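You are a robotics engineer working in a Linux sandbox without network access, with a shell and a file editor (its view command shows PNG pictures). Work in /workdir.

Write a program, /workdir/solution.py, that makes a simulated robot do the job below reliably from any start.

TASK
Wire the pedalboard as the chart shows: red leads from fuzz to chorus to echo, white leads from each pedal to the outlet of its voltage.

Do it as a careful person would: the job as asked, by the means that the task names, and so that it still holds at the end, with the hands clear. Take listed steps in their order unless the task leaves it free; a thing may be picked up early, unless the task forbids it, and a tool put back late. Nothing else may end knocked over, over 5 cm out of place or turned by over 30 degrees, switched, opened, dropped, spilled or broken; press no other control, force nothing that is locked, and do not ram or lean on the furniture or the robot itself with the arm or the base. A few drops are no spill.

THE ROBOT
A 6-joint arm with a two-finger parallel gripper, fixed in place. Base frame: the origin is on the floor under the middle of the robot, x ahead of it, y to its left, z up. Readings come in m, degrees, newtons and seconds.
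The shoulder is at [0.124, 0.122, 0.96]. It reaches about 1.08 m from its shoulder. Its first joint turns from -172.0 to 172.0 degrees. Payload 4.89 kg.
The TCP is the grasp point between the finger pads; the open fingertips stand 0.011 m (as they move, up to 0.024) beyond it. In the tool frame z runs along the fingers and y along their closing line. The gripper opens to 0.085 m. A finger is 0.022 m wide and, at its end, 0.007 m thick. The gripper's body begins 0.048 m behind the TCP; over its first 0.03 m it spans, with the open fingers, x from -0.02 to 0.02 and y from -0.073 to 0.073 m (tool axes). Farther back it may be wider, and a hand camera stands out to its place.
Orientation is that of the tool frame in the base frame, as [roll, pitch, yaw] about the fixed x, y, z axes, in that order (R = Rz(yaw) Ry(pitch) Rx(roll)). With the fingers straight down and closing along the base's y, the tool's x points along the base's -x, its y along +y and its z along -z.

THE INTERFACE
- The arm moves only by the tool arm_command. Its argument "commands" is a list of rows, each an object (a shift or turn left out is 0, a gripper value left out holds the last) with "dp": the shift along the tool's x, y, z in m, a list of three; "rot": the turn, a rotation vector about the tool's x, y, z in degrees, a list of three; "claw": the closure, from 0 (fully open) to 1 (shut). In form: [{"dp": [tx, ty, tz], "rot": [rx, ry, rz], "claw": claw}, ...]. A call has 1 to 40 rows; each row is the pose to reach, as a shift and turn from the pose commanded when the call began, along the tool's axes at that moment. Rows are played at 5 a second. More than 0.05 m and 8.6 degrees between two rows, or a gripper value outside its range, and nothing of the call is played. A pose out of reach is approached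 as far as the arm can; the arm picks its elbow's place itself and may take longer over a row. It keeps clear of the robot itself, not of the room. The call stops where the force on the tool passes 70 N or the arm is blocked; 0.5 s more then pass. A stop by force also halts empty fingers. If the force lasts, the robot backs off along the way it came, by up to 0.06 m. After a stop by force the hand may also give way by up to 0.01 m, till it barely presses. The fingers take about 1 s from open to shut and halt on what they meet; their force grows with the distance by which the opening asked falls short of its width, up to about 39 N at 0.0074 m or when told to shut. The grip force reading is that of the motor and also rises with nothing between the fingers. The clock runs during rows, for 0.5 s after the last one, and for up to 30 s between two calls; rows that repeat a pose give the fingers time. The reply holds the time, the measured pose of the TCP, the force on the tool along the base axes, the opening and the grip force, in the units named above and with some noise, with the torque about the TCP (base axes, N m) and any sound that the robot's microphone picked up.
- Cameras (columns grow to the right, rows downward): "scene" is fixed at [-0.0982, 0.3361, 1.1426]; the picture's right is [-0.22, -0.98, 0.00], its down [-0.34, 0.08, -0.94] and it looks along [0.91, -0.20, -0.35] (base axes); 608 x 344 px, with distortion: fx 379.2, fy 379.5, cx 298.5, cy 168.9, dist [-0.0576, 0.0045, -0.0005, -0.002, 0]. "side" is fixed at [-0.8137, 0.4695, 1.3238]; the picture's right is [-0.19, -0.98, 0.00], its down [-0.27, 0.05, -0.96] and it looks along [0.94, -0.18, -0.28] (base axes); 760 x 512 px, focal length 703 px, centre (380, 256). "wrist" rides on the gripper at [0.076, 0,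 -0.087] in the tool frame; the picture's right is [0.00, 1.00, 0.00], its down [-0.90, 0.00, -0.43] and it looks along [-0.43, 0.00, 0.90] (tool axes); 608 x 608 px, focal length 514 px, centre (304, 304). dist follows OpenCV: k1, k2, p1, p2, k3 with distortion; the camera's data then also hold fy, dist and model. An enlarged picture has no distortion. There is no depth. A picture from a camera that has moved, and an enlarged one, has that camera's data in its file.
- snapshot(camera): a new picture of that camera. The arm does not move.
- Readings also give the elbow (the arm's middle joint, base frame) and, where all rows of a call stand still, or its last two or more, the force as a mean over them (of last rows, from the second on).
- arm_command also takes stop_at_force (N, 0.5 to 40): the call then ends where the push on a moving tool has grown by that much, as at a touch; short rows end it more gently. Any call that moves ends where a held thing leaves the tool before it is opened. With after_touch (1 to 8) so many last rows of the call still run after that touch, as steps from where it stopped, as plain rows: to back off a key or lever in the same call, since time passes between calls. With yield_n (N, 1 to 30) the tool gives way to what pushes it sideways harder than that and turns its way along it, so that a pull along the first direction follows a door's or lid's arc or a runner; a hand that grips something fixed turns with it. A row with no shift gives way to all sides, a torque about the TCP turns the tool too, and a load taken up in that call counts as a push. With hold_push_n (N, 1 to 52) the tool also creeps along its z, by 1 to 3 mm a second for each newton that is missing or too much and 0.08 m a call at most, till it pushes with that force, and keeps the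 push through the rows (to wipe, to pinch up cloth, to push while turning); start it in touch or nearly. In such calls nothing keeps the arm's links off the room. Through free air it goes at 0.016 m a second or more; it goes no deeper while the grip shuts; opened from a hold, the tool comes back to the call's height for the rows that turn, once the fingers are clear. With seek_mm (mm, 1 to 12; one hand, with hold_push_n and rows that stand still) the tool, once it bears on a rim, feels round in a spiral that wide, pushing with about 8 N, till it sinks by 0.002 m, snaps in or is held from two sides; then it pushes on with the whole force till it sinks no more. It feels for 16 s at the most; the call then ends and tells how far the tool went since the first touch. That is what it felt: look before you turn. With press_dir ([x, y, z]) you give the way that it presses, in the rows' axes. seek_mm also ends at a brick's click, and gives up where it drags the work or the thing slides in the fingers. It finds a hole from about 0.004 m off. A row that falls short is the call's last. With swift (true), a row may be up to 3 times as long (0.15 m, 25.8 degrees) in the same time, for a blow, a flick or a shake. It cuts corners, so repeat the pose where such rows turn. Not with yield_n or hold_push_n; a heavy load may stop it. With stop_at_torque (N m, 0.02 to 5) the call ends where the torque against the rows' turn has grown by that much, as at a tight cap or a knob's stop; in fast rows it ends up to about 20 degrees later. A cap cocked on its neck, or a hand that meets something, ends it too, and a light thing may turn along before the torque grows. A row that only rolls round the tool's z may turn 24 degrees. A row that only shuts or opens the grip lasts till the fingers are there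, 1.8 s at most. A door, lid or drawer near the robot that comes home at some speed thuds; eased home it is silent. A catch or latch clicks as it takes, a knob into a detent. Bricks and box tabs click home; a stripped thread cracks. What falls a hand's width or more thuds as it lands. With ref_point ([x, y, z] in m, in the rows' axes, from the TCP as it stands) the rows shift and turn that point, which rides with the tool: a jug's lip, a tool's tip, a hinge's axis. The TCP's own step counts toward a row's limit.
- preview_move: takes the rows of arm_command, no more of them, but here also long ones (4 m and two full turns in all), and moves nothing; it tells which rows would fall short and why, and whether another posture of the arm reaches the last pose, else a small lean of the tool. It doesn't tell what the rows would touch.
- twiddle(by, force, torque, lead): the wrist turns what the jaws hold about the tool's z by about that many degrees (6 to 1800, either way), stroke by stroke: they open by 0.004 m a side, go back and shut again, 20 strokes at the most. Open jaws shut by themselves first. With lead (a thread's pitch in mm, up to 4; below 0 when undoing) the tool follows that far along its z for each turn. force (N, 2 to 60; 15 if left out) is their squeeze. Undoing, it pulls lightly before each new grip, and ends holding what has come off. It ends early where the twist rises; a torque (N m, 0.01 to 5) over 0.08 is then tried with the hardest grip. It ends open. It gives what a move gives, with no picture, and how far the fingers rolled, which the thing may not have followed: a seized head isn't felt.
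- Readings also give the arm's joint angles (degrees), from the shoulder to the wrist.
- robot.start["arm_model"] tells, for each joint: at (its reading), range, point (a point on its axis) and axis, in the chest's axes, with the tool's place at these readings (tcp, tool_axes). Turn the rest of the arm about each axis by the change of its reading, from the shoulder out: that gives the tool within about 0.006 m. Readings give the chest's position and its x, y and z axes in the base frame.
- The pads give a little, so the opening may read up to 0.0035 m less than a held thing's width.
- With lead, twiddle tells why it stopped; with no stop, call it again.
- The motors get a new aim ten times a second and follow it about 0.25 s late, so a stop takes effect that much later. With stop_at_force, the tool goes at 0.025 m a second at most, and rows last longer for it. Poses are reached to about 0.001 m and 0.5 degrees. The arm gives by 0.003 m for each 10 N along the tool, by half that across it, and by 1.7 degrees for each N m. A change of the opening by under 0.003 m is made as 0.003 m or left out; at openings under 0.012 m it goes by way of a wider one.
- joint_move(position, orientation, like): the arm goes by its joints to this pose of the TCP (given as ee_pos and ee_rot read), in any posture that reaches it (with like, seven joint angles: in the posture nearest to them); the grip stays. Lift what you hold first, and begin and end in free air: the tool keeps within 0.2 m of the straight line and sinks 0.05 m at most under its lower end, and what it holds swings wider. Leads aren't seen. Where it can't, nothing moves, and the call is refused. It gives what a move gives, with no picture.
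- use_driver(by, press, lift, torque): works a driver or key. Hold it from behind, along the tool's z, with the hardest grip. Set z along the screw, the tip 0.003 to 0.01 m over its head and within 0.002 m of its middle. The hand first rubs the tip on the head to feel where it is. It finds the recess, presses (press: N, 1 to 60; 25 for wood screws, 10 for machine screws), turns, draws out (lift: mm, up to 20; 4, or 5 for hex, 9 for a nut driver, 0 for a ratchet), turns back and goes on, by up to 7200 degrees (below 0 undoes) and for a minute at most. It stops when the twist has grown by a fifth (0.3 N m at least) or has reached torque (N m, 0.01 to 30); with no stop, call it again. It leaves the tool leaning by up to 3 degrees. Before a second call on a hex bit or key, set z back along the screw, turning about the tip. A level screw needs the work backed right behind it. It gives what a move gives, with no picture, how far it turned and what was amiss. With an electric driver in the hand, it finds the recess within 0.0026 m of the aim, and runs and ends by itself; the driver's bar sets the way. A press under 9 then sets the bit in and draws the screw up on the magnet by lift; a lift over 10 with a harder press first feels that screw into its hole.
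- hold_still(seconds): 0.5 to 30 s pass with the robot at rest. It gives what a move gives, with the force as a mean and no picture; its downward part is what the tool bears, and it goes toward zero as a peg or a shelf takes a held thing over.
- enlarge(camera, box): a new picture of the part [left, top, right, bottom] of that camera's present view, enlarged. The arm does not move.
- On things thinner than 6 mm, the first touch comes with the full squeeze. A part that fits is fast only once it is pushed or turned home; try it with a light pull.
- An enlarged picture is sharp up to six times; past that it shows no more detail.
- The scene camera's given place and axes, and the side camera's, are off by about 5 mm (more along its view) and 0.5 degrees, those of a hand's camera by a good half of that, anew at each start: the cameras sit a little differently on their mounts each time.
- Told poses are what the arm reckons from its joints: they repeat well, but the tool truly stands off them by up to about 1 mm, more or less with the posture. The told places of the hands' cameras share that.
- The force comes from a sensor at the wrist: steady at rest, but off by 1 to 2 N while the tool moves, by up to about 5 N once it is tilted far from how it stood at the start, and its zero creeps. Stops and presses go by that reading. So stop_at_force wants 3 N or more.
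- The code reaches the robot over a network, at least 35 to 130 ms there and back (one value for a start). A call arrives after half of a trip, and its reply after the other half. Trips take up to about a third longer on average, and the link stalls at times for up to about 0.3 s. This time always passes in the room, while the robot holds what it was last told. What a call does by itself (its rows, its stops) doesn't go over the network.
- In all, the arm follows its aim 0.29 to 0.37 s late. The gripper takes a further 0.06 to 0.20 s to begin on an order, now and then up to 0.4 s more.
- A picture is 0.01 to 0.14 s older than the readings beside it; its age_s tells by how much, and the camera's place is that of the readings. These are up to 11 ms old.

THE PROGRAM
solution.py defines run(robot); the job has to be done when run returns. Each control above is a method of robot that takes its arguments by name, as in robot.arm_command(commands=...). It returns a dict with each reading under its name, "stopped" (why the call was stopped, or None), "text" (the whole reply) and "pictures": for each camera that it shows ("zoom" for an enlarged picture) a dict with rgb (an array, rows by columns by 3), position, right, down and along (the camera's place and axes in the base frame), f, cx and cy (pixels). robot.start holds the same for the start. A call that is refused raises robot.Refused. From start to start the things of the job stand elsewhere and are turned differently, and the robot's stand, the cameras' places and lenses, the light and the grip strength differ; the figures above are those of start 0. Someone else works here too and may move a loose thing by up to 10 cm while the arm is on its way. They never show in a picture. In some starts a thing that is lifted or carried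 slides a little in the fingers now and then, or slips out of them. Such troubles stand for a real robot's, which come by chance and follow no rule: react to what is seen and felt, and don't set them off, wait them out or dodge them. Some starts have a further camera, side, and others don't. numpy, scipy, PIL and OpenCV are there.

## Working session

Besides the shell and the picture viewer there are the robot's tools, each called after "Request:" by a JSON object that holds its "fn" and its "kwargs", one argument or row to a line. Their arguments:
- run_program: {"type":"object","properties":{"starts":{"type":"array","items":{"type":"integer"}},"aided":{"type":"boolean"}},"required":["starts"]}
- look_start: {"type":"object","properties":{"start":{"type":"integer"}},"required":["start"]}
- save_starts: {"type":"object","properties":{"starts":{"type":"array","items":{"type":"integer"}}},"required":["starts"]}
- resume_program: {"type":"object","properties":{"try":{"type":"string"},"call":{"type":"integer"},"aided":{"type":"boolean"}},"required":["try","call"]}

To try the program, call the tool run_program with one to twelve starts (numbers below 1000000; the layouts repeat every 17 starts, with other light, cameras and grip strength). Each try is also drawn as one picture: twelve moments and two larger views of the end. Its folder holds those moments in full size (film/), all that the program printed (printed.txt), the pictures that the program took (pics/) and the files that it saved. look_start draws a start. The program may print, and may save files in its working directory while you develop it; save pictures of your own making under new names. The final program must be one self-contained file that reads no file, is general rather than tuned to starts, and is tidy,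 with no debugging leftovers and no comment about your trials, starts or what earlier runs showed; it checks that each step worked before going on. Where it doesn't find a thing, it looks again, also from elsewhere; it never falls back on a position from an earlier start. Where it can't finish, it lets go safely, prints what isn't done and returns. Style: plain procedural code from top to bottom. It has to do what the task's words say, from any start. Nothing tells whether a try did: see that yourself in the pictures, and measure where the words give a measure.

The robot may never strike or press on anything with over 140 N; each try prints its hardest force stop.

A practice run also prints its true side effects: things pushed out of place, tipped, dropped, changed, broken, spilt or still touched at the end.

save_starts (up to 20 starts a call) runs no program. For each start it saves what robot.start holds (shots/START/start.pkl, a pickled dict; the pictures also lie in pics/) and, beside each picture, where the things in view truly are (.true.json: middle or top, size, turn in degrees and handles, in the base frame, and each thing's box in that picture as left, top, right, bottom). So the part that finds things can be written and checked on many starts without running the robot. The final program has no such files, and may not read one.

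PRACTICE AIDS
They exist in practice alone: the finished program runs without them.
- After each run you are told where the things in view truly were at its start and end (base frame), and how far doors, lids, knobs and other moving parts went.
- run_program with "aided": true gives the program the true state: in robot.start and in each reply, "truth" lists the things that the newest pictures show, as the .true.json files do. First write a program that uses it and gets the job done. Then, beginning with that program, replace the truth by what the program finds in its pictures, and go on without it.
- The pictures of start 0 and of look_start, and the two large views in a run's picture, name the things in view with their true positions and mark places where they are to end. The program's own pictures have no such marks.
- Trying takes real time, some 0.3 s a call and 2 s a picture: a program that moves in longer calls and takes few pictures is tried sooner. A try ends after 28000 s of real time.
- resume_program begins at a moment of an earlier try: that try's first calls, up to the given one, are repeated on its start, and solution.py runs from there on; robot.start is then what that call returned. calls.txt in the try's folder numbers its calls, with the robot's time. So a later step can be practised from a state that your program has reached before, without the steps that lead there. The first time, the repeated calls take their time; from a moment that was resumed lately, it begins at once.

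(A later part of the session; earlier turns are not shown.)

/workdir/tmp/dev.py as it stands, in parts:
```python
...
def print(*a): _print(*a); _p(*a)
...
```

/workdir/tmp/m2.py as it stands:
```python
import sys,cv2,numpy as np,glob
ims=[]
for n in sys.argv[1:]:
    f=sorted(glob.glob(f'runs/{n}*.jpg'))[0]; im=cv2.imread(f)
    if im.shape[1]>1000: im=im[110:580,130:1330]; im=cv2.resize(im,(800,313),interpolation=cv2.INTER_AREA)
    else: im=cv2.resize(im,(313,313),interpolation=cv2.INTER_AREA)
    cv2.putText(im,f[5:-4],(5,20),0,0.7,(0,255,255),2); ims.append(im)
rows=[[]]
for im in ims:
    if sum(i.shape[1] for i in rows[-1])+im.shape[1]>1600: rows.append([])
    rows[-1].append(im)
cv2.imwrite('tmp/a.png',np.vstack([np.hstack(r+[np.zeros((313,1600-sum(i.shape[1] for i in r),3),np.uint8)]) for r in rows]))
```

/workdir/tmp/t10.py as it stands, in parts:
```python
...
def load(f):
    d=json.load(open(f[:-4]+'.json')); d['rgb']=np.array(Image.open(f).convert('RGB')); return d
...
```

Request:
{"fn": "run_program", "kwargs": {
  "starts": [47,48,49,50,51,52,42,45]
}}

```text
start 47: the program ran to its end; ended at 1144 s after 544 calls; force stops 0; side effects: none; picture: runs/023_start47/film.png
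truly, at the start (base frame, m): patch lead middle [0.624, 0.152, 0.743]; patch plug middle [0.479, 0.292, 0.746], turned 46.0 degrees; patch plug middle [0.769, 0.013, 0.746], turned 38.0 degrees; patch lead middle [0.763, -0.017, 0.743]; patch plug middle [0.612, 0.116, 0.746], turned 51.0 degrees; patch plug middle [0.914, -0.149, 0.746], turned 50.0 degrees; power lead middle [0.596, 0.09, 0.746]; power plug middle [0.425, 0.233, 0.746], turned -143.0 degrees; power plug middle [0.815, 0.02, 0.747], turned 167.0 degrees; power lead middle [0.656, 0.013, 0.742]; power plug middle [0.494, 0.182, 0.746], turned -137.0 degrees; power plug middle [0.827, -0.15, 0.746], turned -134.0 degrees; power lead middle [0.667, -0.048, 0.742]; power plug middle [0.498, 0.117, 0.746], turned -135.0 degrees; power plug middle [0.834, -0.214, 0.746], turned -134.0 degrees
truly, at the end (base frame, m): patch lead middle [0.637, 0.091, 0.76]; patch plug middle [0.783, 0.089, 0.781], turned 170.0 degrees; patch plug middle [0.627, 0.232, 0.781], turned -15.0 degrees; patch lead middle [0.782, -0.061, 0.76]; patch plug middle [0.837, 0.041, 0.781], turned 138.0 degrees; patch plug middle [0.888, -0.007, 0.781], turned 125.0 degrees; power lead middle [0.57, 0.118, 0.76]; power plug middle [0.675, 0.181, 0.781], turned 137.0 degrees; power plug middle [0.597, 0.253, 0.781], turned 138.0 degrees; power lead middle [0.739, -0.015, 0.761]; power plug middle [0.911, -0.035, 0.781], turned 140.0 degrees; power plug middle [0.702, 0.156, 0.781], turned 133.0 degrees; power lead middle [0.677, 0.017, 0.757]; power plug middle [0.728, 0.133, 0.781], turned 144.0 degrees; power plug middle [0.806, 0.061, 0.781], turned 148.0 degrees
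1 PLUG -317 -63 88 > chorus -1 m 147
   land [-231. -100.]
     129.2 35 -42 59 w 0.0125 [] in row 12: the force on the tool changed b
     140.2 36 -15 59 w 0.0125 ['heard: snap'] in row 4: the force on the tool changed by
2 SHIFT red -194 -126 49
   w 13  -198 -122 [97.  0.  0.] > -200 -96 97
3 PLUG -197 -101 48 > fuzz 1 m 153 tilt 3.4 z 8
4 PLUG 283 -96 -89 > echo -1 m 152
   land [ -89. -110.]
5 SHIFT red -42 -142 34
   w 13  -42 -142 [82.  0.  0.] > -75 -87 82
6 PLUG -77 -95 41 > chorus 1 m 155 tilt 2.8 z 7
7 PLUG -240 -128 75 > echo 0 m 24
   land [-132.  -90.]
8 SHIFT white -171 -124 74
   w 11  -171 -124 [-58.   0.   0.] > -135 -87 -58
9 PLUG -135 -87 73 > supply 0 m 156 tilt 0.0 z 8
     655.5 -70 -23 61 w 0.0112 [] in row 9: the force on the tool changed by
     662.5 -69 -19 62 w 0.0112 ['ch: [0.0034, 0.0026, 0.0009]'] in row 10: it sank and bears again, or is 
10 PLUG 277 -197 -92 > chorus 0 m 140
   land [-274. -110.]
     788.4 73 -17 62 w 0.0112 ['ch: [0.0054, 0.0047, 0.0005]', 'heard: snap'] in row 10: it sank and bears again, or is 
11 SHIFT white -227 -113 69
   w 11 bare -227 -113 [-63.   0.   0.] > -225 -88 -63
12 SHIFT white -226 -88 60
   w 11 bare -226 -88 [108.   0.   0.] > -270 -87 108
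13 PLUG -272 -88 60 > supply 1 m 49
14 PLUG -262 -162 80 > supply -1 m 131
   land [-350. -110.]
15 PLUG -341 -117 59 > fuzz 0 m 131
  gaps [-0.8, -3.6, -1.5, -0.5, -0.9, -3.0, -3.0, -2.9, -2.7, -0.5]
The pedalboard is wired.

start 48: the program ran to its end; ended at 1057 s after 500 calls; force stops 0; side effects: none; picture: runs/023_start48/film.png
truly, at the start (base frame, m): patch lead middle [0.621, 0.176, 0.743]; patch plug middle [0.465, 0.302, 0.746], turned 54.0 degrees; patch plug middle [0.778, 0.049, 0.746], turned 53.0 degrees; patch lead middle [0.683, 0.084, 0.743]; patch plug middle [0.522, 0.205, 0.746], turned 55.0 degrees; patch plug middle [0.843, -0.038, 0.746], turned 55.0 degrees; power lead middle [0.605, 0.112, 0.742]; power plug middle [0.439, 0.28, 0.746], turned -136.0 degrees; power plug middle [0.77, -0.057, 0.746], turned -136.0 degrees; power lead middle [0.567, 0.086, 0.742]; power plug middle [0.399, 0.252, 0.746], turned -135.0 degrees; power plug middle [0.735, -0.08, 0.746], turned -135.0 degrees; power lead middle [0.527, 0.075, 0.742]; power plug middle [0.361, 0.242, 0.746], turned -135.0 degrees; power plug middle [0.693, -0.093, 0.746], turned -135.0 degrees; pedalboard middle [0.781, 0.205, 0.781], turned -47.0 degrees
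truly, at the end (base frame, m): patch lead middle [0.599, 0.135, 0.761]; patch plug middle [0.745, 0.123, 0.781], turned -125.0 degrees; patch plug middle [0.6, 0.277, 0.781], turned -44.0 degrees; patch lead middle [0.731, -0.025, 0.76]; patch plug middle [0.794, 0.07, 0.781], turned 135.0 degrees; patch plug middle [0.842, 0.019, 0.781], turned 119.0 degrees; power lead middle [0.688, 0.028, 0.761]; power plug middle [0.863, -0.011, 0.781], turned 133.0 degrees; power plug middle [0.669, 0.196, 0.781], turned 115.0 degrees; power lead middle [0.63, 0.066, 0.758]; power plug middle [0.766, 0.093, 0.781], turned 145.0 degrees; power plug middle [0.693, 0.17, 0.781], turned -47.0 degrees; power lead middle [0.517, 0.182, 0.757]; power plug middle [0.644, 0.222, 0.781], turned 134.0 degrees; power plug middle [0.571, 0.299, 0.781], turned -47.0 degrees
1 PLUG -279 -87 98 > chorus -1 m 157
   land [-231.  -80.]
2 PLUG -181 -72 33 > fuzz 1 m 72 tilt 9.0 z 9
3 SHIFT red 210 -48 -80
   w 13 bare 210 -51 [-37.   0.  10.] > 211 -79 -37
4 PLUG 210 -80 -82 > echo -1 m 153
   land [-89. -90.]
5 SHIFT red -39 -117 38
   w 13  -43 -113 [81.  0.  0.] > -49 -70 81
6 PLUG -44 -76 37 > chorus 1 m 154 tilt 6.4 z 8
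7 PLUG -289 -122 91 > echo 0 m 117
   land [-132.  -90.]
8 SHIFT white -169 -126 75
   w 11  -175 -125 [-62.   0.   0.] > -141 -86 -62
9 PLUG -135 -87 74 > supply 0 m 154 tilt 2.8 z 6
10 PLUG -298 -171 92 > chorus 0 m 137
   land [-274. -110.]
11 PLUG -307 -107 85 > supply 1 m 145
12 PLUG -317 -205 91 > supply -1 m 133
   land [-350. -110.]
13 PLUG -454 -86 75 > fuzz 0 m 130
  gaps [-0.7, -2.7, -0.6, -1.6, -1.5, -4.0, -1.4, -3.9, -4.2, -0.8]
The pedalboard is wired.

start 49: the program ran to its end; ended at 1165 s after 532 calls; force stops 0; side effects: none; picture: runs/023_start49/film.png
truly, at the start (base frame, m): patch lead middle [0.694, 0.179, 0.743]; patch plug middle [0.558, 0.326, 0.746], turned 45.0 degrees; patch plug middle [0.831, 0.031, 0.746], turned 45.0 degrees; patch lead middle [0.705, 0.114, 0.743]; patch plug middle [0.564, 0.256, 0.746], turned 48.0 degrees; patch plug middle [0.847, -0.029, 0.746], turned -151.0 degrees; power lead middle [0.577, 0.134, 0.742]; power plug middle [0.449, 0.332, 0.746], turned -151.0 degrees; power plug middle [0.705, -0.063, 0.746], turned -151.0 degrees; power lead middle [0.73, 0.024, 0.742]; power plug middle [0.545, 0.162, 0.746], turned 92.0 degrees; power plug middle [0.922, -0.105, 0.746], turned -130.0 degrees; power lead middle [0.674, 0.081, 0.743]; power plug middle [0.493, 0.232, 0.746], turned 145.0 degrees; power plug middle [0.847, -0.078, 0.746], turned 62.0 degrees; pedalboard middle [0.812, 0.238, 0.781], turned -47.0 degrees
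truly, at the end (base frame, m): patch lead middle [0.756, 0.018, 0.761]; patch plug middle [0.824, 0.103, 0.781], turned 134.0 degrees; patch plug middle [0.872, 0.052, 0.781], turned 54.0 degrees; patch lead middle [0.629, 0.171, 0.761]; patch plug middle [0.775, 0.156, 0.781], turned -129.0 degrees; patch plug middle [0.631, 0.311, 0.781], turned 7.0 degrees; power lead middle [0.726, 0.052, 0.759]; power plug middle [0.892, 0.022, 0.781], turned -67.0 degrees; power plug middle [0.699, 0.23, 0.781], turned 103.0 degrees; power lead middle [0.548, 0.216, 0.757]; power plug middle [0.602, 0.334, 0.781], turned 130.0 degrees; power plug middle [0.675, 0.256, 0.781], turned 134.0 degrees; power lead middle [0.668, 0.087, 0.758]; power plug middle [0.796, 0.126, 0.781], turned 134.0 degrees; power plug middle [0.724, 0.204, 0.781], turned -46.0 degrees
1 PLUG -173 -93 92 > chorus -1 m 157
   land [-231. -110.]
2 PLUG -171 -122 38 > fuzz 1 m 152 tilt 6.6 z 9
3 SHIFT red 155 -51 -90
   w 13 bare 155 -55 [-47.   0.  10.] > 152 -78 -17
4 PLUG 154 -78 -65 > echo -1 m 101
   land [ -89. -100.]
5 PLUG -43 -105 41 > chorus 1 m 148 tilt 4.4 z 8
6 PLUG -317 -126 81 > echo 0 m 128
   land [-132.  -90.]
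7 SHIFT white -164 -126 72
   w 11  -164 -126 [-65.   0.   0.] > -135 -87 -65
8 SHIFT white -135 -85 70
   w 11 bare -135 -85 [-67.   0.   0.] > -90 -75 -67
9 PLUG -93 -75 66 > supply 0 m 50 tilt 7.0 z 7
10 PLUG -217 -164 99 > chorus 0 m 137
   land [-274. -110.]
11 PLUG -292 -100 82 > supply 1 m 150
12 PLUG 323 -79 -78 > supply -1 m 137
   land [-350. -110.]
13 SHIFT white -508 -64 78
13 REPLUG ('supply', -1) False
     990.7 -107 -39 60 w 0.0112 ['heard: pop'] 
13 PLUG -107 -42 0 > supply -1 m 0 tilt 0 z 41
   land [-350. -110.]
14 PLUG -438 -84 68 > fuzz 0 m 127
  gaps [-0.9, -2.7, -0.9, -0.7, -1.3, -1.5, -0.9, -1.7, -4.0, -0.9]
The pedalboard is wired.

start 50: the program ran to its end; ended at 969 s after 414 calls; force stops 0; side effects: none; picture: runs/023_start50/film.png
truly, at the start (base frame, m): patch lead middle [0.741, 0.282, 0.743]; patch plug middle [0.596, 0.42, 0.746], turned 49.0 degrees; patch plug middle [0.887, 0.144, 0.746], turned 48.0 degrees; patch lead middle [0.82, 0.145, 0.743]; patch plug middle [0.67, 0.279, 0.746], turned 51.0 degrees; patch plug middle [0.97, 0.012, 0.746], turned 50.0 degrees; power lead middle [0.663, 0.233, 0.742]; power plug middle [0.486, 0.389, 0.746], turned -131.0 degrees; power plug middle [0.84, 0.077, 0.746], turned -131.0 degrees; power lead middle [0.758, 0.12, 0.742]; power plug middle [0.577, 0.271, 0.746], turned -130.0 degrees; power plug middle [0.939, -0.032, 0.746], turned -130.0 degrees; power lead middle [0.672, 0.129, 0.742]; power plug middle [0.507, 0.297, 0.746], turned -136.0 degrees; power plug middle [0.837, -0.04, 0.746], turned -136.0 degrees
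truly, at the end (base frame, m): patch lead middle [0.656, 0.299, 0.761]; patch plug middle [0.801, 0.281, 0.781], turned -109.0 degrees; patch plug middle [0.662, 0.44, 0.781], turned -48.0 degrees; patch lead middle [0.778, 0.143, 0.761]; patch plug middle [0.849, 0.226, 0.781], turned 132.0 degrees; patch plug middle [0.895, 0.174, 0.781], turned 12.0 degrees; power lead middle [0.75, 0.177, 0.759]; power plug middle [0.915, 0.143, 0.781], turned 140.0 degrees; power plug middle [0.728, 0.357, 0.781], turned -36.0 degrees; power lead middle [0.691, 0.216, 0.759]; power plug middle [0.821, 0.25, 0.781], turned 127.0 degrees; power plug middle [0.751, 0.33, 0.781], turned -48.0 degrees; power lead middle [0.586, 0.338, 0.756]; power plug middle [0.634, 0.464, 0.781], turned -49.0 degrees; power plug middle [0.704, 0.384, 0.781], turned 119.0 degrees
1 PLUG -196 -70 95 > chorus -1 m 156
   land [-231. -110.]
2 PLUG -265 -76 64 > fuzz 1 m 156
3 PLUG 340 -58 -83 > echo -1 m 156
   land [-89. -70.]
4 PLUG -96 -54 42 > chorus 1 m 154
5 PLUG -254 -174 98 > echo 0 m 144 tilt -2.8 z 6
   land [-132.  -90.]
     496.2 213 -26 62 w 0.0111 [] in row 10: the force on the tool changed b
     502.8 213 -21 62 w 0.0111 ['h: [0.0034, 0.0029, -0.0001]'] in row 10: it sank and bears again, or is 
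6 PLUG -63 -94 53 > supply 0 m 31 tilt 8.9 z 8
7 PLUG -106 -183 98 > chorus 0 m 143
   land [-274. -110.]
     677.7 70 -16 61 w 0.0111 ['ch: [0.0054, 0.0055, 0.0002]', 'heard: snap'] in row 10: it sank and bears again, or is 
8 PLUG -225 -112 63 > supply 1 m 145
9 PLUG 301 -191 -87 > supply -1 m 146
   land [-350. -110.]
10 PLUG -327 -115 52 > fuzz 0 m 127
  gaps [-0.1, -1.6, -0.3, -0.4, -1.1, -3.3, -1.2, -1.3, -2.0, -0.7]
The pedalboard is wired.

start 51: the program ran to its end; ended at 1443 s after 688 calls; force stops 0; side effects: none; picture: runs/023_start51/film.png
truly, at the start (base frame, m): patch lead middle [0.753, 0.2, 0.743]; patch plug middle [0.606, 0.337, 0.746], turned 49.0 degrees; patch plug middle [0.9, 0.063, 0.746], turned 49.0 degrees; patch lead middle [0.801, 0.083, 0.743]; patch plug middle [0.66, 0.225, 0.746], turned 47.0 degrees; patch plug middle [0.943, -0.06, 0.746], turned 47.0 degrees; power lead middle [0.649, 0.19, 0.742]; power plug middle [0.473, 0.347, 0.746], turned -132.0 degrees; power plug middle [0.825, 0.033, 0.746], turned -132.0 degrees; power lead middle [0.738, 0.045, 0.742]; power plug middle [0.569, 0.209, 0.746], turned -134.0 degrees; power plug middle [0.907, -0.12, 0.746], turned -134.0 degrees; power lead middle [0.579, 0.165, 0.742]; power plug middle [0.4, 0.319, 0.746], turned -131.0 degrees; power plug middle [0.758, 0.012, 0.746], turned -131.0 degrees
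truly, at the end (base frame, m): patch lead middle [0.67, 0.213, 0.764]; patch plug middle [0.659, 0.367, 0.781], turned -48.0 degrees; patch plug middle [0.803, 0.211, 0.781], turned -48.0 degrees; patch lead middle [0.786, 0.064, 0.762]; patch plug middle [0.899, 0.106, 0.781], turned -92.0 degrees; patch plug middle [0.851, 0.158, 0.781], turned 86.0 degrees; power lead middle [0.747, 0.115, 0.756]; power plug middle [0.919, 0.076, 0.781], turned -109.0 degrees; power plug middle [0.727, 0.285, 0.781], turned 114.0 degrees; power lead middle [0.689, 0.152, 0.758]; power plug middle [0.823, 0.18, 0.781], turned -42.0 degrees; power plug middle [0.751, 0.259, 0.781], turned -25.0 degrees; power lead middle [0.572, 0.275, 0.76]; power plug middle [0.703, 0.312, 0.781], turned -47.0 degrees; power plug middle [0.631, 0.39, 0.781], turned -46.0 degrees
125 [] in row 11: the force on the tool changed b
    at -21.1 [0.5 0.2] NO SNAP Fmax 2
     137.7 34 -37 64 w 0.0125 [] in row 15: the force on the tool changed b
    at 0.5 [-0.   2.9] NO SNAP Fmax 24
2 PRESS ('chorus', -1) -0.001778391804125392
    at 4.0 [ 0.8 -0.7] NO SNAP Fmax 24
  gaps [-2.8, -1.8]
the plug has left jack ('chorus', -1)
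4 PLUG -236 -201 98 > chorus -1 m 150
   land [-231. -110.]
5 SHIFT red -113 -128 -41
   w 13  -109 -123 [1. 0. 0.] > -132 -95 16
6 PLUG -136 -101 -26 > fuzz 1 m 148
7 PLUG -63 -101 96 > echo -1 m 157
   land [-89. -90.]
     483.0 176 -34 58 w 0.0125 [] in row 15: the force on the tool changed b
     487.3 177 -25 59 w 0.0125 [] in row 19: the force on the tool changed b
    at -8.0 [-0.1 -0.8] NO SNAP Fmax 6
8 PRESS ('echo', -1) 0.006913656081528656
  gaps [-2.5, -1.4, 7.6, 7.9, 6.9, 7.9]
9 SHIFT red -140 -139 90
   w 13  -134 -139 [-48.   0.   0.] > -85 -78 -78
10 PLUG -87 -75 55 > chorus 1 m 156
     634.9 107 -31 59 w 0.0125 [] in row 16: the force on the tool changed b
     638.5 107 -25 59 w 0.0125 [] in row 15: the force on the tool changed b
    at -8.0 [-0.2 -0.9] NO SNAP Fmax 3
11 PRESS ('chorus', 1) 0.00848686984105066
  gaps [-2.7, -1.7, 8.3, 8.9, 8.5, 8.6]
12 PLUG -291 -156 96 > echo 0 m 132
   land [-132. -110.]
  board [0.4 1.3] 0.11
13 SHIFT white -99 -121 65
   w 11  -94 -123 [107.   0.   0.] > -115 -140 107
14 SHIFT white -122 -196 101
   w 11  -122 -196 [-37.   0.   0.] > -150 -162 -37
15 SHIFT white -118 -135 79
   w 11  -124 -134 [-58.   0.   0.] > -171 -111 -58
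16 REPLUG ('echo', 0) True
     947.4 214 -39 60 w 0.0113 ['heard: pop'] 
16 PLUG 214 -41 0 > echo 0 m 0 tilt 0 z 41
   land [-132. -100.]
17 PLUG -89 -98 59 > supply 0 m 141
     1076.0 -72 -21 62 w 0.0113 ['uch: [0.002, 0.0018, 0.0004]'] in row 10: it sank and bears again, or is 
18 PLUG -154 -163 92 > chorus 0 m 142
   land [-274. -110.]
     1175.8 70 -24 61 w 0.0113 [] in row 10: the force on the tool changed b
     1183.2 71 -20 62 w 0.0113 ['ch: [0.0021, 0.0017, 0.0005]'] in row 10: it sank and bears again, or is 
19 PLUG -225 -112 62 > supply 1 m 129
20 PLUG -338 -220 90 > supply -1 m 132
   land [-350. -110.]
21 PLUG -429 -92 67 > fuzz 0 m 123 tilt -0.0 z 8
     1405.1 -214 -28 60 w 0.0117 [] in row 9: the force on the tool changed by
     1407.9 -214 -22 61 w 0.0117 ['ch: [0.0038, 0.0036, 0.0008]'] in row 10: it sank and bears again, or is 
  gaps [0.2, -2.6, 0.4, 0.1, 0.3, -3.0, -0.2, -0.9, -1.5, -0.0]
The pedalboard is wired.

start 52: the program ran to its end; ended at 1068 s after 485 calls; force stops 0; side effects: none; picture: runs/023_start52/film.png
truly, at the start (base frame, m): patch lead middle [0.767, 0.243, 0.743]; patch plug middle [0.624, 0.385, 0.746], turned 48.0 degrees; patch plug middle [0.909, 0.101, 0.746], turned 47.0 degrees; patch lead middle [0.773, 0.186, 0.743]; patch plug middle [0.631, 0.328, 0.746], turned 48.0 degrees; patch plug middle [0.915, 0.044, 0.746], turned 47.0 degrees; power lead middle [0.75, 0.113, 0.744]; power plug middle [0.609, 0.302, 0.746], turned -136.0 degrees; power plug middle [0.885, -0.079, 0.746], turned 36.0 degrees; power lead middle [0.745, 0.132, 0.743]; power plug middle [0.569, 0.285, 0.746], turned -137.0 degrees; power plug middle [0.915, -0.027, 0.746], turned -136.0 degrees; power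 lead middle [0.66, 0.206, 0.742]; power plug middle [0.509, 0.386, 0.746], turned -143.0 degrees; power plug middle [0.809, 0.023, 0.746], turned -148.0 degrees
truly, at the end (base frame, m): patch lead middle [0.828, 0.114, 0.76]; patch plug middle [0.879, 0.216, 0.781], turned 149.0 degrees; patch plug middle [0.933, 0.171, 0.781], turned 121.0 degrees; patch lead middle [0.678, 0.26, 0.761]; patch plug middle [0.824, 0.262, 0.781], turned -77.0 degrees; patch plug middle [0.662, 0.399, 0.781], turned 13.0 degrees; power lead middle [0.721, 0.187, 0.758]; power plug middle [0.849, 0.235, 0.781], turned -40.0 degrees; power plug middle [0.768, 0.304, 0.781], turned -40.0 degrees; power lead middle [0.591, 0.296, 0.757]; power plug middle [0.631, 0.418, 0.782], turned 128.0 degrees; power plug middle [0.713, 0.35, 0.781], turned 139.0 degrees; power lead middle [0.784, 0.157, 0.761]; power plug middle [0.957, 0.144, 0.781], turned -71.0 degrees; power plug middle [0.74, 0.327, 0.781], turned -39.0 degrees
1 PLUG -147 -82 85 > chorus -1 m 155
   land [-231.  -90.]
2 PLUG -199 -101 46 > fuzz 1 m 154
3 PLUG 194 -77 -95 > echo -1 m 155
   land [-89. -90.]
4 PLUG -44 -94 36 > chorus 1 m 152 tilt 6.9 z 9
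5 PLUG -288 -116 80 > echo 0 m 137
   land [-132.  -80.]
6 SHIFT white -181 -117 75
   w 11  -187 -115 [-55.   0.   0.] > -141 -73 -55
7 SHIFT white -142 -104 76
   w 11  -142 -104 [-54.   0.   0.] > -105 -113 -54
the fingers do not hold what they should
8 SHIFT white -70 -21 26
   w 11 bare -66 -30 [76. 24.  0.] > -56 -83 76
9 PLUG -61 -75 27 > supply 0 m 139 tilt 5.5 z 7
10 PLUG -132 -74 61 > chorus 0 m 54
   land [-274. -110.]
11 PLUG -299 -107 87 > supply 1 m 142
12 PLUG 287 -172 -95 > supply -1 m 10
   land [-350. -110.]
13 PLUG -446 -82 73 > fuzz 0 m 124 tilt -2.8 z 6
     1021.1 -213 -25 62 w 0.0115 [] in row 8: the force on the tool changed by
     1028.0 -213 -19 63 w 0.0115 ['ch: [0.0031, 0.0038, 0.0007]'] in row 10: it sank and bears again, or is 
  gaps [-1.4, -2.1, -1.5, -0.7, -1.6, -1.5, -1.2, -1.8, -1.6, -1.1]
The pedalboard is wired.

start 42: the program ran to its end; ended at 1162 s after 556 calls; force stops 0; side effects: none; picture: runs/023_start42/film.png
truly, at the start (base frame, m): patch lead middle [0.75, 0.076, 0.743]; patch plug middle [0.606, 0.216, 0.746], turned 48.0 degrees; patch plug middle [0.894, -0.065, 0.746], turned 48.0 degrees; patch lead middle [0.719, 0.049, 0.743]; patch plug middle [0.574, 0.188, 0.746], turned 49.0 degrees; patch plug middle [0.865, -0.09, 0.746], turned 48.0 degrees; power lead middle [0.766, -0.05, 0.742]; power plug middle [0.594, 0.113, 0.746], turned -134.0 degrees; power plug middle [0.936, -0.212, 0.746], turned -134.0 degrees; power lead middle [0.741, -0.079, 0.742]; power plug middle [0.564, 0.077, 0.746], turned -131.0 degrees; power plug middle [0.917, -0.235, 0.746], turned -132.0 degrees; power lead middle [0.593, 0.029, 0.742]; power plug middle [0.439, 0.208, 0.746], turned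 -139.0 degrees; power plug middle [0.747, -0.149, 0.746], turned -139.0 degrees
truly, at the end (base frame, m): patch lead middle [0.69, 0.061, 0.762]; patch plug middle [0.834, 0.047, 0.781], turned 132.0 degrees; patch plug middle [0.691, 0.203, 0.781], turned 132.0 degrees; patch lead middle [0.82, -0.104, 0.763]; patch plug middle [0.882, -0.006, 0.781], turned 142.0 degrees; patch plug middle [0.93, -0.058, 0.781], turned 120.0 degrees; power lead middle [0.778, -0.046, 0.755]; power plug middle [0.95, -0.088, 0.781], turned 176.0 degrees; power plug middle [0.758, 0.122, 0.781], turned -40.0 degrees; power lead middle [0.642, 0.15, 0.757]; power plug middle [0.662, 0.226, 0.781], turned -47.0 degrees; power plug middle [0.734, 0.148, 0.781], turned -47.0 degrees; power lead middle [0.726, -0.021, 0.756]; power plug middle [0.854, 0.017, 0.781], turned -175.0 degrees; power plug middle [0.783, 0.095, 0.781], turned -47.0 degrees
1 PLUG -235 -59 93 > chorus -1 m 156
   land [-231.  -70.]
     82.7 -235 -67 307 w 0.0 ['heard: thud'] in row 3: the held thing left the tool; th
the fingers do not hold what they should
2 PLUG -386 -113 107 > chorus -1 m 158
   land [-231.  -70.]
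     177.9 35 -42 58 w 0.0125 [] in row 12: the force on the tool changed b
3 SHIFT red -202 -87 65
   w 13  -202 -87 [-73.   0.   0.] > -180 -75 -58
4 PLUG -183 -75 49 > fuzz 1 m 153
5 PLUG 148 -78 -86 > echo -1 m 70
   land [ -89. -100.]
6 SHIFT red -38 -125 36
   w 13  -41 -120 [78.  0.  0.] > -64 -83 78
     434.4 -64 -82 36 w 0.0125 [] in row 12: the force on the tool changed b
7 PLUG -68 -91 44 > chorus 1 m 157
8 PLUG -173 -143 85 > echo 0 m 146
   land [-132.  -90.]
9 PLUG -95 -93 65 > supply 0 m 151 tilt 3.4 z 6
10 PLUG -352 -189 88 > chorus 0 m 141
   land [-274. -110.]
11 PLUG -296 -100 82 > supply 1 m 148
12 PLUG -172 -186 97 > supply -1 m 142
   land [-350. -110.]
    at 3.6 [ 0.1 -0.8] NO SNAP Fmax 21
the plug has left jack ('supply', -1)
14 PLUG -327 -127 133 > supply -1 m 41
   land [-350. -110.]
15 PLUG -318 -121 94 > fuzz 0 m 102 tilt -2.6 z 6
     1120.6 -213 -23 62 w 0.0112 [] in row 10: the force on the tool changed b
  gaps [-1.0, -2.1, -4.5, -1.1, -1.5, -4.2, -0.8, -1.6, -1.9, -0.8]
The pedalboard is wired.

start 45: the program ran to its end; ended at 1128 s after 533 calls; force stops 0; side effects: none; picture: runs/023_start45/film.png
truly, at the start (base frame, m): patch lead middle [0.721, 0.227, 0.743]; patch plug middle [0.576, 0.367, 0.746], turned 48.0 degrees; patch plug middle [0.865, 0.087, 0.746], turned 48.0 degrees; patch lead middle [0.793, 0.099, 0.743]; patch plug middle [0.651, 0.241, 0.746], turned 47.0 degrees; patch plug middle [0.934, -0.043, 0.746], turned 47.0 degrees; power lead middle [0.6, 0.216, 0.743]; power plug middle [0.412, 0.355, 0.746], turned -134.0 degrees; power plug middle [0.788, 0.077, 0.746], turned -141.0 degrees; power lead middle [0.61, 0.16, 0.743]; power plug middle [0.493, 0.364, 0.746],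 turned -161.0 degrees; power plug middle [0.741, -0.035, 0.746], turned -140.0 degrees; power lead middle [0.643, 0.108, 0.743]; power plug middle [0.507, 0.295, 0.746], turned 118.0 degrees; power plug middle [0.788, -0.073, 0.746], turned -154.0 degrees
truly, at the end (base frame, m): patch lead middle [0.639, 0.25, 0.764]; patch plug middle [0.785, 0.252, 0.781], turned -81.0 degrees; patch plug middle [0.628, 0.394, 0.781], turned -41.0 degrees; patch lead middle [0.785, 0.1, 0.76]; patch plug middle [0.89, 0.156, 0.781], turned -51.0 degrees; patch plug middle [0.838, 0.204, 0.781], turned -40.0 degrees; power lead middle [0.738, 0.15, 0.764]; power plug middle [0.913, 0.128, 0.781], turned 138.0 degrees; power plug middle [0.703, 0.319, 0.781], turned 138.0 degrees; power lead middle [0.553, 0.293, 0.758]; power plug middle [0.676, 0.344, 0.781], turned 138.0 degrees; power plug middle [0.598, 0.415, 0.781], turned 161.0 degrees; power lead middle [0.681, 0.177, 0.762]; power plug middle [0.729, 0.295, 0.781], turned -42.0 degrees; power plug middle [0.808, 0.224, 0.781], turned -42.0 degrees
1 PLUG -188 -61 88 > chorus -1 m 157
   land [-231.  -90.]
     124.8 35 -45 60 w 0.0125 [] in row 10: the force on the tool changed b
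     131.5 36 -35 56 w 0.0125 ['h: [0.0076, 0.0073, -0.0037]'] in row 10: it sank and bears again, or is 
     134.5 36 -30 57 w 0.0125 [] in row 12: the force on the tool changed b
    at -12.9 [ 0.8 -3. ] NO SNAP Fmax 2
2 PRESS ('chorus', -1) 0.013662282863207587
  gaps [12.5, 13.9, 13.8, 13.7]
3 PLUG -268 -77 66 > fuzz 1 m 153
4 PLUG -48 -105 87 > echo -1 m 157
   land [ -89. -100.]
5 SHIFT red -126 -149 86
   w 13  -126 -149 [-46.   0.   0.] > -105 -100 -61
6 PLUG -105 -99 69 > chorus 1 m 156 tilt 6.9 z 9
7 PLUG -311 -182 90 > echo 0 m 134
   land [-132.  -90.]
8 SHIFT white -171 -121 77
   w 11  -177 -119 [-55.   0.   0.] > -141 -74 -55
9 PLUG -134 -72 72 > supply 0 m 153 tilt 4.1 z 7
10 PLUG 259 -231 -104 > chorus 0 m 138
   land [-274.  -90.]
11 SHIFT white -241 -99 73
   w 11  -241 -99 [121.   0.   0.] > -240 -75 121
12 SHIFT white -254 -119 79
   w 11 bare -254 -119 [-53.   0.   0.] > -285 -138 -53
13 PLUG -241 -74 61 > supply 1 m 142
14 PLUG -286 -137 78 > supply -1 m 138
   land [-350. -110.]
15 PLUG -353 33 20 > fuzz 0 m 127
     1079.2 -212 -24 60 w 0.0113 [] in row 10: the force on the tool changed b
     1086.2 -212 -18 60 w 0.0113 ['ch: [0.0025, 0.0022, 0.0007]'] in row 10: it sank and bears again, or is 
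  gaps [-2.0, -2.8, -1.6, -1.3, -2.1, -2.0, -1.8, -2.0, -2.0, -0.5]
The pedalboard is wired.
```

```bash
cd /workdir; awk '/--- round 1 /,/--- round 4 /' runs/023_start51/moves.txt | cut -c1-190 | head -90
```

```text
--- round 1 t=42.9
  ends [('fuzz', 1), ('chorus', -1)] [([-64, -102], 92, True, 159), ([320, -86], -88, True, 159), ([-183, -67], 95, True, 157), ([200, -35], -85, True, 157)]
  ends [('fuzz', 0), ('supply', -1)] [([350, -153], -87, True, 154), ([-124, -181], 93, True, 154), ([-290, -159], 96, True, 154), ([182, -110], -84, True, 154), ([-318, -232], 97, True, 146
  gaps []
  ends [('fuzz', 1), ('chorus', -1)] [([-64, -102], 92, True, 159), ([320, -86], -88, True, 159), ([-183, -67], 95, True, 157), ([200, -35], -85, True, 157)]
54.4 [-221.4  -69.8  167.8] [137.   -8.2  -0.1] F[ 0.7 -0.7  0.6] w0.0402 [] 
56.7 [-226.1    7.5  149.4] [136.9  -7.9  28.1] F[-0.1 -0.1  0.2] w0.0406 [] 
59.8 [-214.1 -145.   150.2] [136.9  -8.1 -27.9] F[ 0.2 -0.8  0.5] w0.0402 [] 
63.0 [-183.8  -65.9   99.3] [137.1   3.1  -0.2] F[ 0.2 -0.6  0. ] w0.0242 [] 
66.5 [-182.4  -65.7   32.1] [137.    3.1  -0.2] F[-0.1 -0.1  0.1] w0.0242 [] 
68.3 [-182.7  -65.5   24.7] [136.5   2.8   0.2] F[-0.4 -0.6  0.7] w0.0242 [] stopped in row 7: the force on the tool changed by as much as was aske
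69.2 [-183.   -66.5   25.8] [137.1   3.1  -0.2] F[-0.1  0.1 -0.1] w0.0242 [] 
70.9 [-183.   -66.5   25.8] [137.1   3.1  -0.2] F[-0.3 -0.2 -0.3] w0.0125 [] 
   bench 0.2 width 0.0125 45.4
1 PLUG -182 -66 94 > chorus -1 m 157
   lift 0
   land [-231. -110.]
73.8 [-183.   -66.6   82.2] [137.1   3.2  -0.2] F[-0.1  0.1 -0.1] w0.0125 [] 
76.9 [-182.9  -73.5  141.9] [137.    4.2   0. ] F[-0.6 -0.5 -0.8] w0.0125 [] 
79.9 [-183.1  -80.   200.9] [137.    5.6  -0.1] F[-0.3 -0.3 -1. ] w0.0125 [] 
82.9 [-183.7  -88.6  260.1] [137.5   6.3  -0.2] F[-0.6 -0.5 -0.9] w0.0125 [] 
86.0 [-182.1  -95.4  319.6] [137.    7.7   0.3] F[-0.5 -0.7 -0.8] w0.0125 [] 
89.0 [-183.6 -102.9  379.2] [137.    8.8  -0.1] F[-0.6 -0.1 -0.9] w0.0125 [] 
92.0 [-182.5 -110.2  437.5] [136.9  10.1  -0.3] F[-0.5 -0.2 -1.1] w0.0125 [] 
94.5 [-199.4 -109.8  438.7] [75.6 10.1  0. ] F[ 0.4 -0.5 -0.8] w0.0125 [] 
96.9 [-214.9 -110.3  437.5] [13.9  9.8 -0.4] F[ 0.3 -0.7 -0.2] w0.0125 [] 
99.3 [-231.  -109.6  438.7] [-47.4   9.7   0. ] F[ 0.7 -0.8 -0.1] w0.0129 [] 
102.8 [-162.4 -110.7  425.5] [-46.3  10.    0.4] F[ 0.2 -0.8  0.8] w0.0129 [] 
106.3 [ -98.8 -108.9  390.2] [-41.4   9.5   0. ] F[ 0.7 -1.2  1. ] w0.0125 [] 
110.1 [ -43.  -106.2  334.2] [-33.5   9.   -0.4] F[ 0.4 -0.4  0.3] w0.0125 [] 
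114.2 [ -1.4 -97.9 260.1] [-21.1   8.    0.4] F[0.2 0.1 0.2] w0.0125 [] 
118.5 [ 26.1 -84.9 174.6] [-3.3  6.6 -0.1] F[ 0.1 -0.8  0.6] w0.0125 [] 
122.9 [ 34.2 -63.6  82.1] [42.3  2.9  0.4] F[-0.  -0.5  0.5] w0.0125 [] 
124.9 [ 35.7 -58.2  60.2] [42.8  2.8 -0.3] F[-0.1 -0.4  0.3] w0.0125 [] 
127.9 [ 34.9 -40.7  59.9] [42.3  2.8  0.3] F[-0.1 -1.9 -0.1] w0.0125 [] stopped in row 12: the force on the tool changed by as much as was ask
     127.9 35 -41 60 w 0.0125 [] in row 12: the force on the tool changed b
130.7 [ 35.7 -37.9  59.2] [42.3  2.6  0.2] F[-0.5 -2.1  0.1] w0.0125 [] stopped in row 11: the force on the tool changed by as much as was ask
     130.7 36 -38 59 w 0.0125 [] in row 11: the force on the tool changed b
131.5 [ 35.5 -37.9  60.3] [42.3  2.9 -0.1] F[-0.3 -0.7  0.6] w0.0125 [] 
    at -21.1 [0.5 0.2] NO SNAP Fmax 2
133.0 [ 35.5 -57.8  60. ] [42.3  2.9 -0.2] F[-0.2  0.4  0.1] w0.0125 [] 
134.2 [ 35.  -60.2  64. ] [42.2  8.1  0.2] F[ 0.1 -0.9  0.6] w0.0125 [] 
137.7 [ 34.3 -37.   63.6] [42.2  8.1  0.2] F[ 0.  -0.6 -0.3] w0.0125 [] stopped in row 15: the force on the tool changed by as much as was ask
     137.7 34 -37 64 w 0.0125 [] in row 15: the force on the tool changed b
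143.4 [ 35.6 -19.1  65.9] [42.2  7.8  0.1] F[  0.8 -16.5   5.7] w0.0125 [] 
144.6 [ 35.5 -18.8  65.9] [42.2  7.7  0.1] F[  0.5 -16.7   5.6] w0.0125 [] 
145.9 [ 35.5 -18.1  66.1] [42.2  7.6 -0. ] F[ -0.1 -18.6   5.6] w0.0125 [] 
147.1 [ 35.5 -18.   66.2] [42.2  7.4  0. ] F[ -0.7 -23.    6. ] w0.0125 [] 
147.9 [ 35.  -17.9  67.1] [42.3  7.8 -0.1] F[ 1.  -6.6  5.7] w0.0125 [] 
    at 0.5 [-0.   2.9] NO SNAP Fmax 24
150.3 [ 34.9 -18.2  68.8] [42.3  7.7 -0.1] F[ 0.2 -0.8  0. ] w0.023 [] 
153.0 [ 34.4 -17.  114.7] [42.3  8.   0.3] F[ 0.3 -0.3 -0.1] w0.023 [] 
153.8 [ 33.7 -17.5 150.1] [42.3  8.   0.2] F[ 0.1 -0.3  0. ] w0.023 [] 
157.1 [ -12.7 -179.4  496.3] [ 42.5 -10.    7.1] F[-0.2 -0.5 -0.7] w0.085 [] 
158.8 [  13.1 -178.1  496.9] [ 42.3 -10.   -7.4] F[ 0.1 -0.2  0.4] w0.085 [] 
  board [ 0.1 -0.2] 0.09
--- round 2 t=158.8
162.5 [ 33.2  20.3 202.7] [42.5 -8.1  0. ] F[ 0.6 -0.4 -0.1] w0.0406 [] 
2 PRESS ('chorus', -1) -0.001778391804125392
164.7 [ 35.1 -18.5  99. ] [42.6  3.1  0. ] F[-0.1 -0.2  0.4] w0.0242 [] 
167.8 [ 34.5 -19.1  59.2] [42.1  3.1 -0. ] F[ 0.4 -0.3  0.5] w0.0242 [] 
169.4 [ 34.5 -19.1  59.2] [42.1  3.1 -0. ] F[ 0.6 -0.4  0.3] w0.0129 [] 
170.8 [ 34.8 -18.9  59.3] [42.1  3.   0. ] F[-0.2 -5.1  0.9] w0.0129 [] 
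172.1 [ 34.8 -18.4  59.4] [42.1  2.9  0. ] F[-0.7 -8.5  0.9] w0.0129 [] 
173.3 [ 34.8 -18.2  59.3] [42.1  2.9  0. ] F[-0.3 -8.9  1. ] w0.0129 [] 
174.5 [ 35.3 -17.8  59. ] [42.1  2.7  0.1] F[ -1.4 -10.5   0.7] w0.0129 [] 
175.8 [ 35.4 -17.6  58.8] [42.1  2.7  0.1] F[ -1.  -13.7   1.4] w0.0129 [] 
177.0 [ 35.5 -17.4  58.6] [42.   2.6  0. ] F[  0.3 -15.4   1.5] w0.0129 [] 
178.2 [ 35.6 -17.1  58.3] [42.   2.4  0.1] F[  0.8 -17.5   0.6] w0.0129 [] 
179.5 [ 35.5 -16.7  58.3] [42.   2.4  0.1] F[  0.6 -17.9   0.5] w0.0129 [] 
180.3 [ 35.3 -16.9  58.5] [42.   2.7  0. ] F[ 0.7 -6.8  0.2] w0.0129 [] 
    at 4.0 [ 0.8 -0.7] NO SNAP Fmax 24
182.2 [ 35.6 -17.1  58. ] [42.   2.7  0. ] F[-0.1 -0.4  0. ] w0.0246 [] 
184.8 [ 34.9 -14.6 109.2] [42.   2.7  0. ] F[-0.2 -0.8 -0.1] w0.0246 [] 
  gaps [-2.8, -1.8]
185.9 [ 35.1 -14.6 150.4] [42.   2.7  0. ] F[-0.3 -0.3  0. ] w0.0246 [] 
189.1 [ -11.2 -181.5  495.7] [42.6 -9.5  7.5] F[-0.7  0.1 -0.4] w0.0846 [] 
191.0 [  12.8 -178.2  497. ] [ 42.5 -10.2  -7.2] F[ 0.4 -0.5  0.4] w0.0846 [] 
  board [-0.   0.3] -0.12
--- round 3 t=191.0
194.6 [ 35.8  20.3 202.9] [42.5 -8.1 -0.2] F[-0.1 -0.1  0.2] w0.0402 [] 
197.3 [112.8  -8.7 187.5] [42.3  2.  27.9] F[-1.   0.1 -1.2] w0.0402 [] 
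200.5 [-41.4  19.9 185.3] [ 42.3  -7.9 -27.9] F[ 1.6 -0.4  1.1] w0.0402 [] 
the plug has left jack ('chorus', -1)
203.9 [ -12.6 -178.5  496.5] [ 42.7 -10.1   7.5] F[-0.3 -0.4 -0.6] w0.085 [] 
205.8 [  13.8 -178.6  496.8] [ 42.1 -10.   -7.6] F[0.6 0.  0.4] w0.085 [] 
  board [ 0.1 -0.2] 0.14
--- round 4 t=205.8
```

```bash
cd /workdir && ls runs/023_start51 | grep "^0[1-4]" | grep jpg; python3 tmp/m2.py 023_start51/01s 023_start51/01c2 023_start51/01h 023_start51/02s 023_start51/02c 023_start51/03s 023_start51/04s 023_start42/12h 023_start42/13s
```

```text
01c2.jpg
01c3.jpg
01c4.jpg
01h5.jpg
01s.jpg
02c6.jpg
02s.jpg
03c7.jpg
03c8.jpg
03c9.jpg
03s.jpg
04c10.jpg
04c11.jpg
04c12.jpg
04h13.jpg
04s.jpg
```

View /workdir/tmp/a.png

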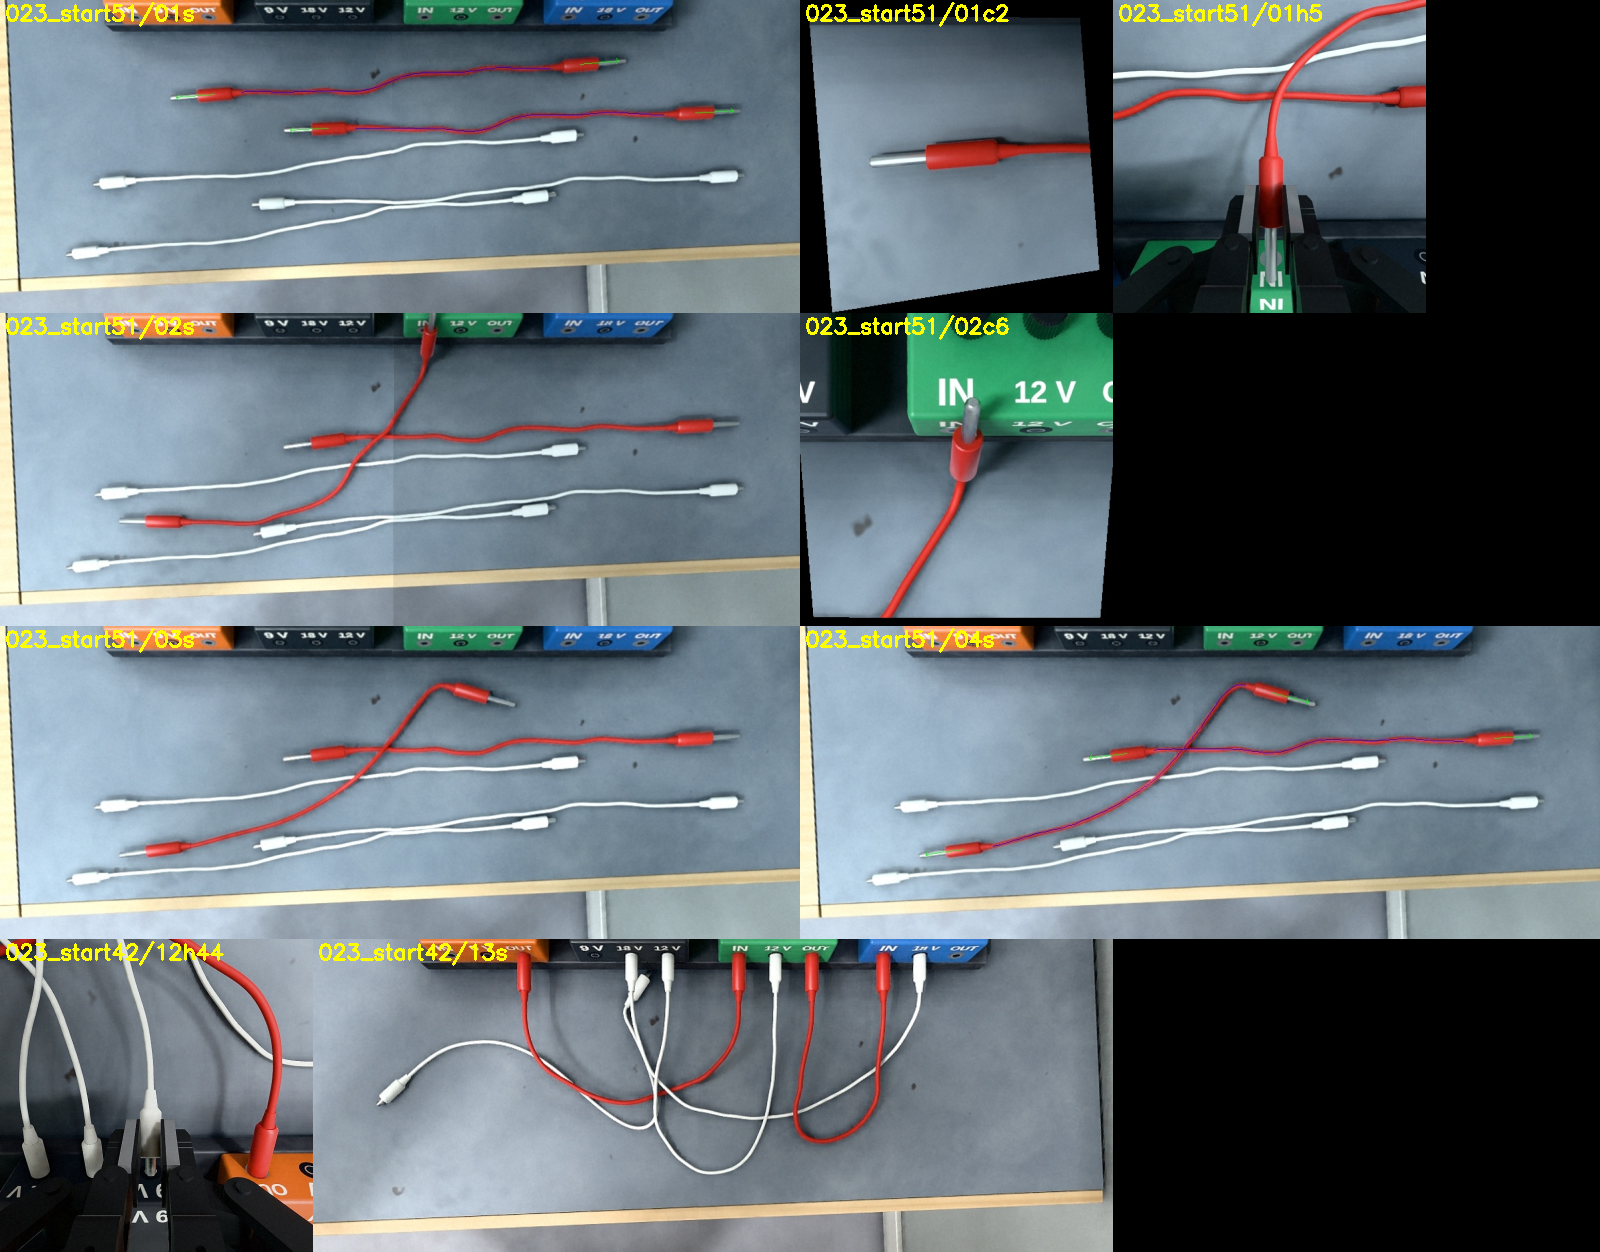

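```bash
cd /workdir && f=$(ls shots/*/pics/*wrist*.true.json | head -1); python3 -c "
import json,sys
d=json.load(open('$f')); t=d['things'] if isinstance(d,dict) else d
for x in t[:3]: print(x)
print(sorted({x['name'] for x in t}))"; python3 - <<'E'
import json,glob,collections,numpy as np
c=collections.defaultdict(list)
for s in sorted(glob.glob('/workdir/shots/*')):
    T={}
    for f in glob.glob(s+'/pics/*.true.json'):
        d=json.load(open(f)); t=d['things'] if isinstance(d,dict) else d
        for x in t: T[x['name']]=x
    b=T.get('pedalboard')
    if not b: continue
    a=np.radians(b.get('turn',b.get('yaw',0))); o=np.array(b['centre'])
    out=[]
    for n,x in T.items():
        if 'plug' in n or 'lead' in n or n=='pedalboard': continue
        d=np.array(x['centre'])-o; out.append((n,int(1000*(d[0]*np.cos(a)+d[1]*np.sin(a))),int(1000*(-d[0]*np.sin(a)+d[1]*np.cos(a)))+75,[round(v,2) for v in x.get('size',[])]))
    print(s[-3:],[o for o in out if abs(o[1])<800])
E
```

```text
{'name': 'patch lead', 'centre': [0.753, 0.2, 0.743], 'corners': [[0.632, 0.313, 0.747], [0.873, 0.087, 0.747], [0.873, 0.087, 0.747], [0.632, 0.313, 0.747]], 'top_z': 0.747, 'box': [543, 371, 608, 419]}
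{'name': 'patch plug', 'centre': [0.606, 0.337, 0.746], 'size': [0.013, 0.013, 0.076], 'yaw': 49.0, 'tilt': 90, 'foot_top_z': [0.74, 0.753]}
{'name': 'patch plug', 'centre': [0.9, 0.063, 0.746], 'size': [0.013, 0.013, 0.076], 'yaw': 49.0, 'tilt': 90, 'foot_top_z': [0.74, 0.753], 'box': [456, 460, 478, 484]}
['patch lead', 'patch plug', 'power lead', 'power plug']
/12 []
s/2 []
```

```bash
cd /workdir && ls shots; python3 - <<'E'
import cv2,glob,numpy as np
fs=[sorted(glob.glob(f'runs/023_start{s}/pics/*scene*.png'))[0] for s in (47,48,49,50,51,52,42,45)]+[sorted(glob.glob(f'runs/{s}/pics/*scene*.png'))[0] for s in ('017_start36','017_start40','018_start26','018_start27')]
ims=[cv2.resize(cv2.imread(f),(456,258),interpolation=cv2.INTER_AREA) for f in fs]
cv2.imwrite('tmp/a.png',np.vstack([np.hstack(ims[i:i+3]) for i in range(0,12,3)]))
E
```

```text
0
1
10
11
12
13
14
15
16
2
3
4
5
6
7
8
9
```

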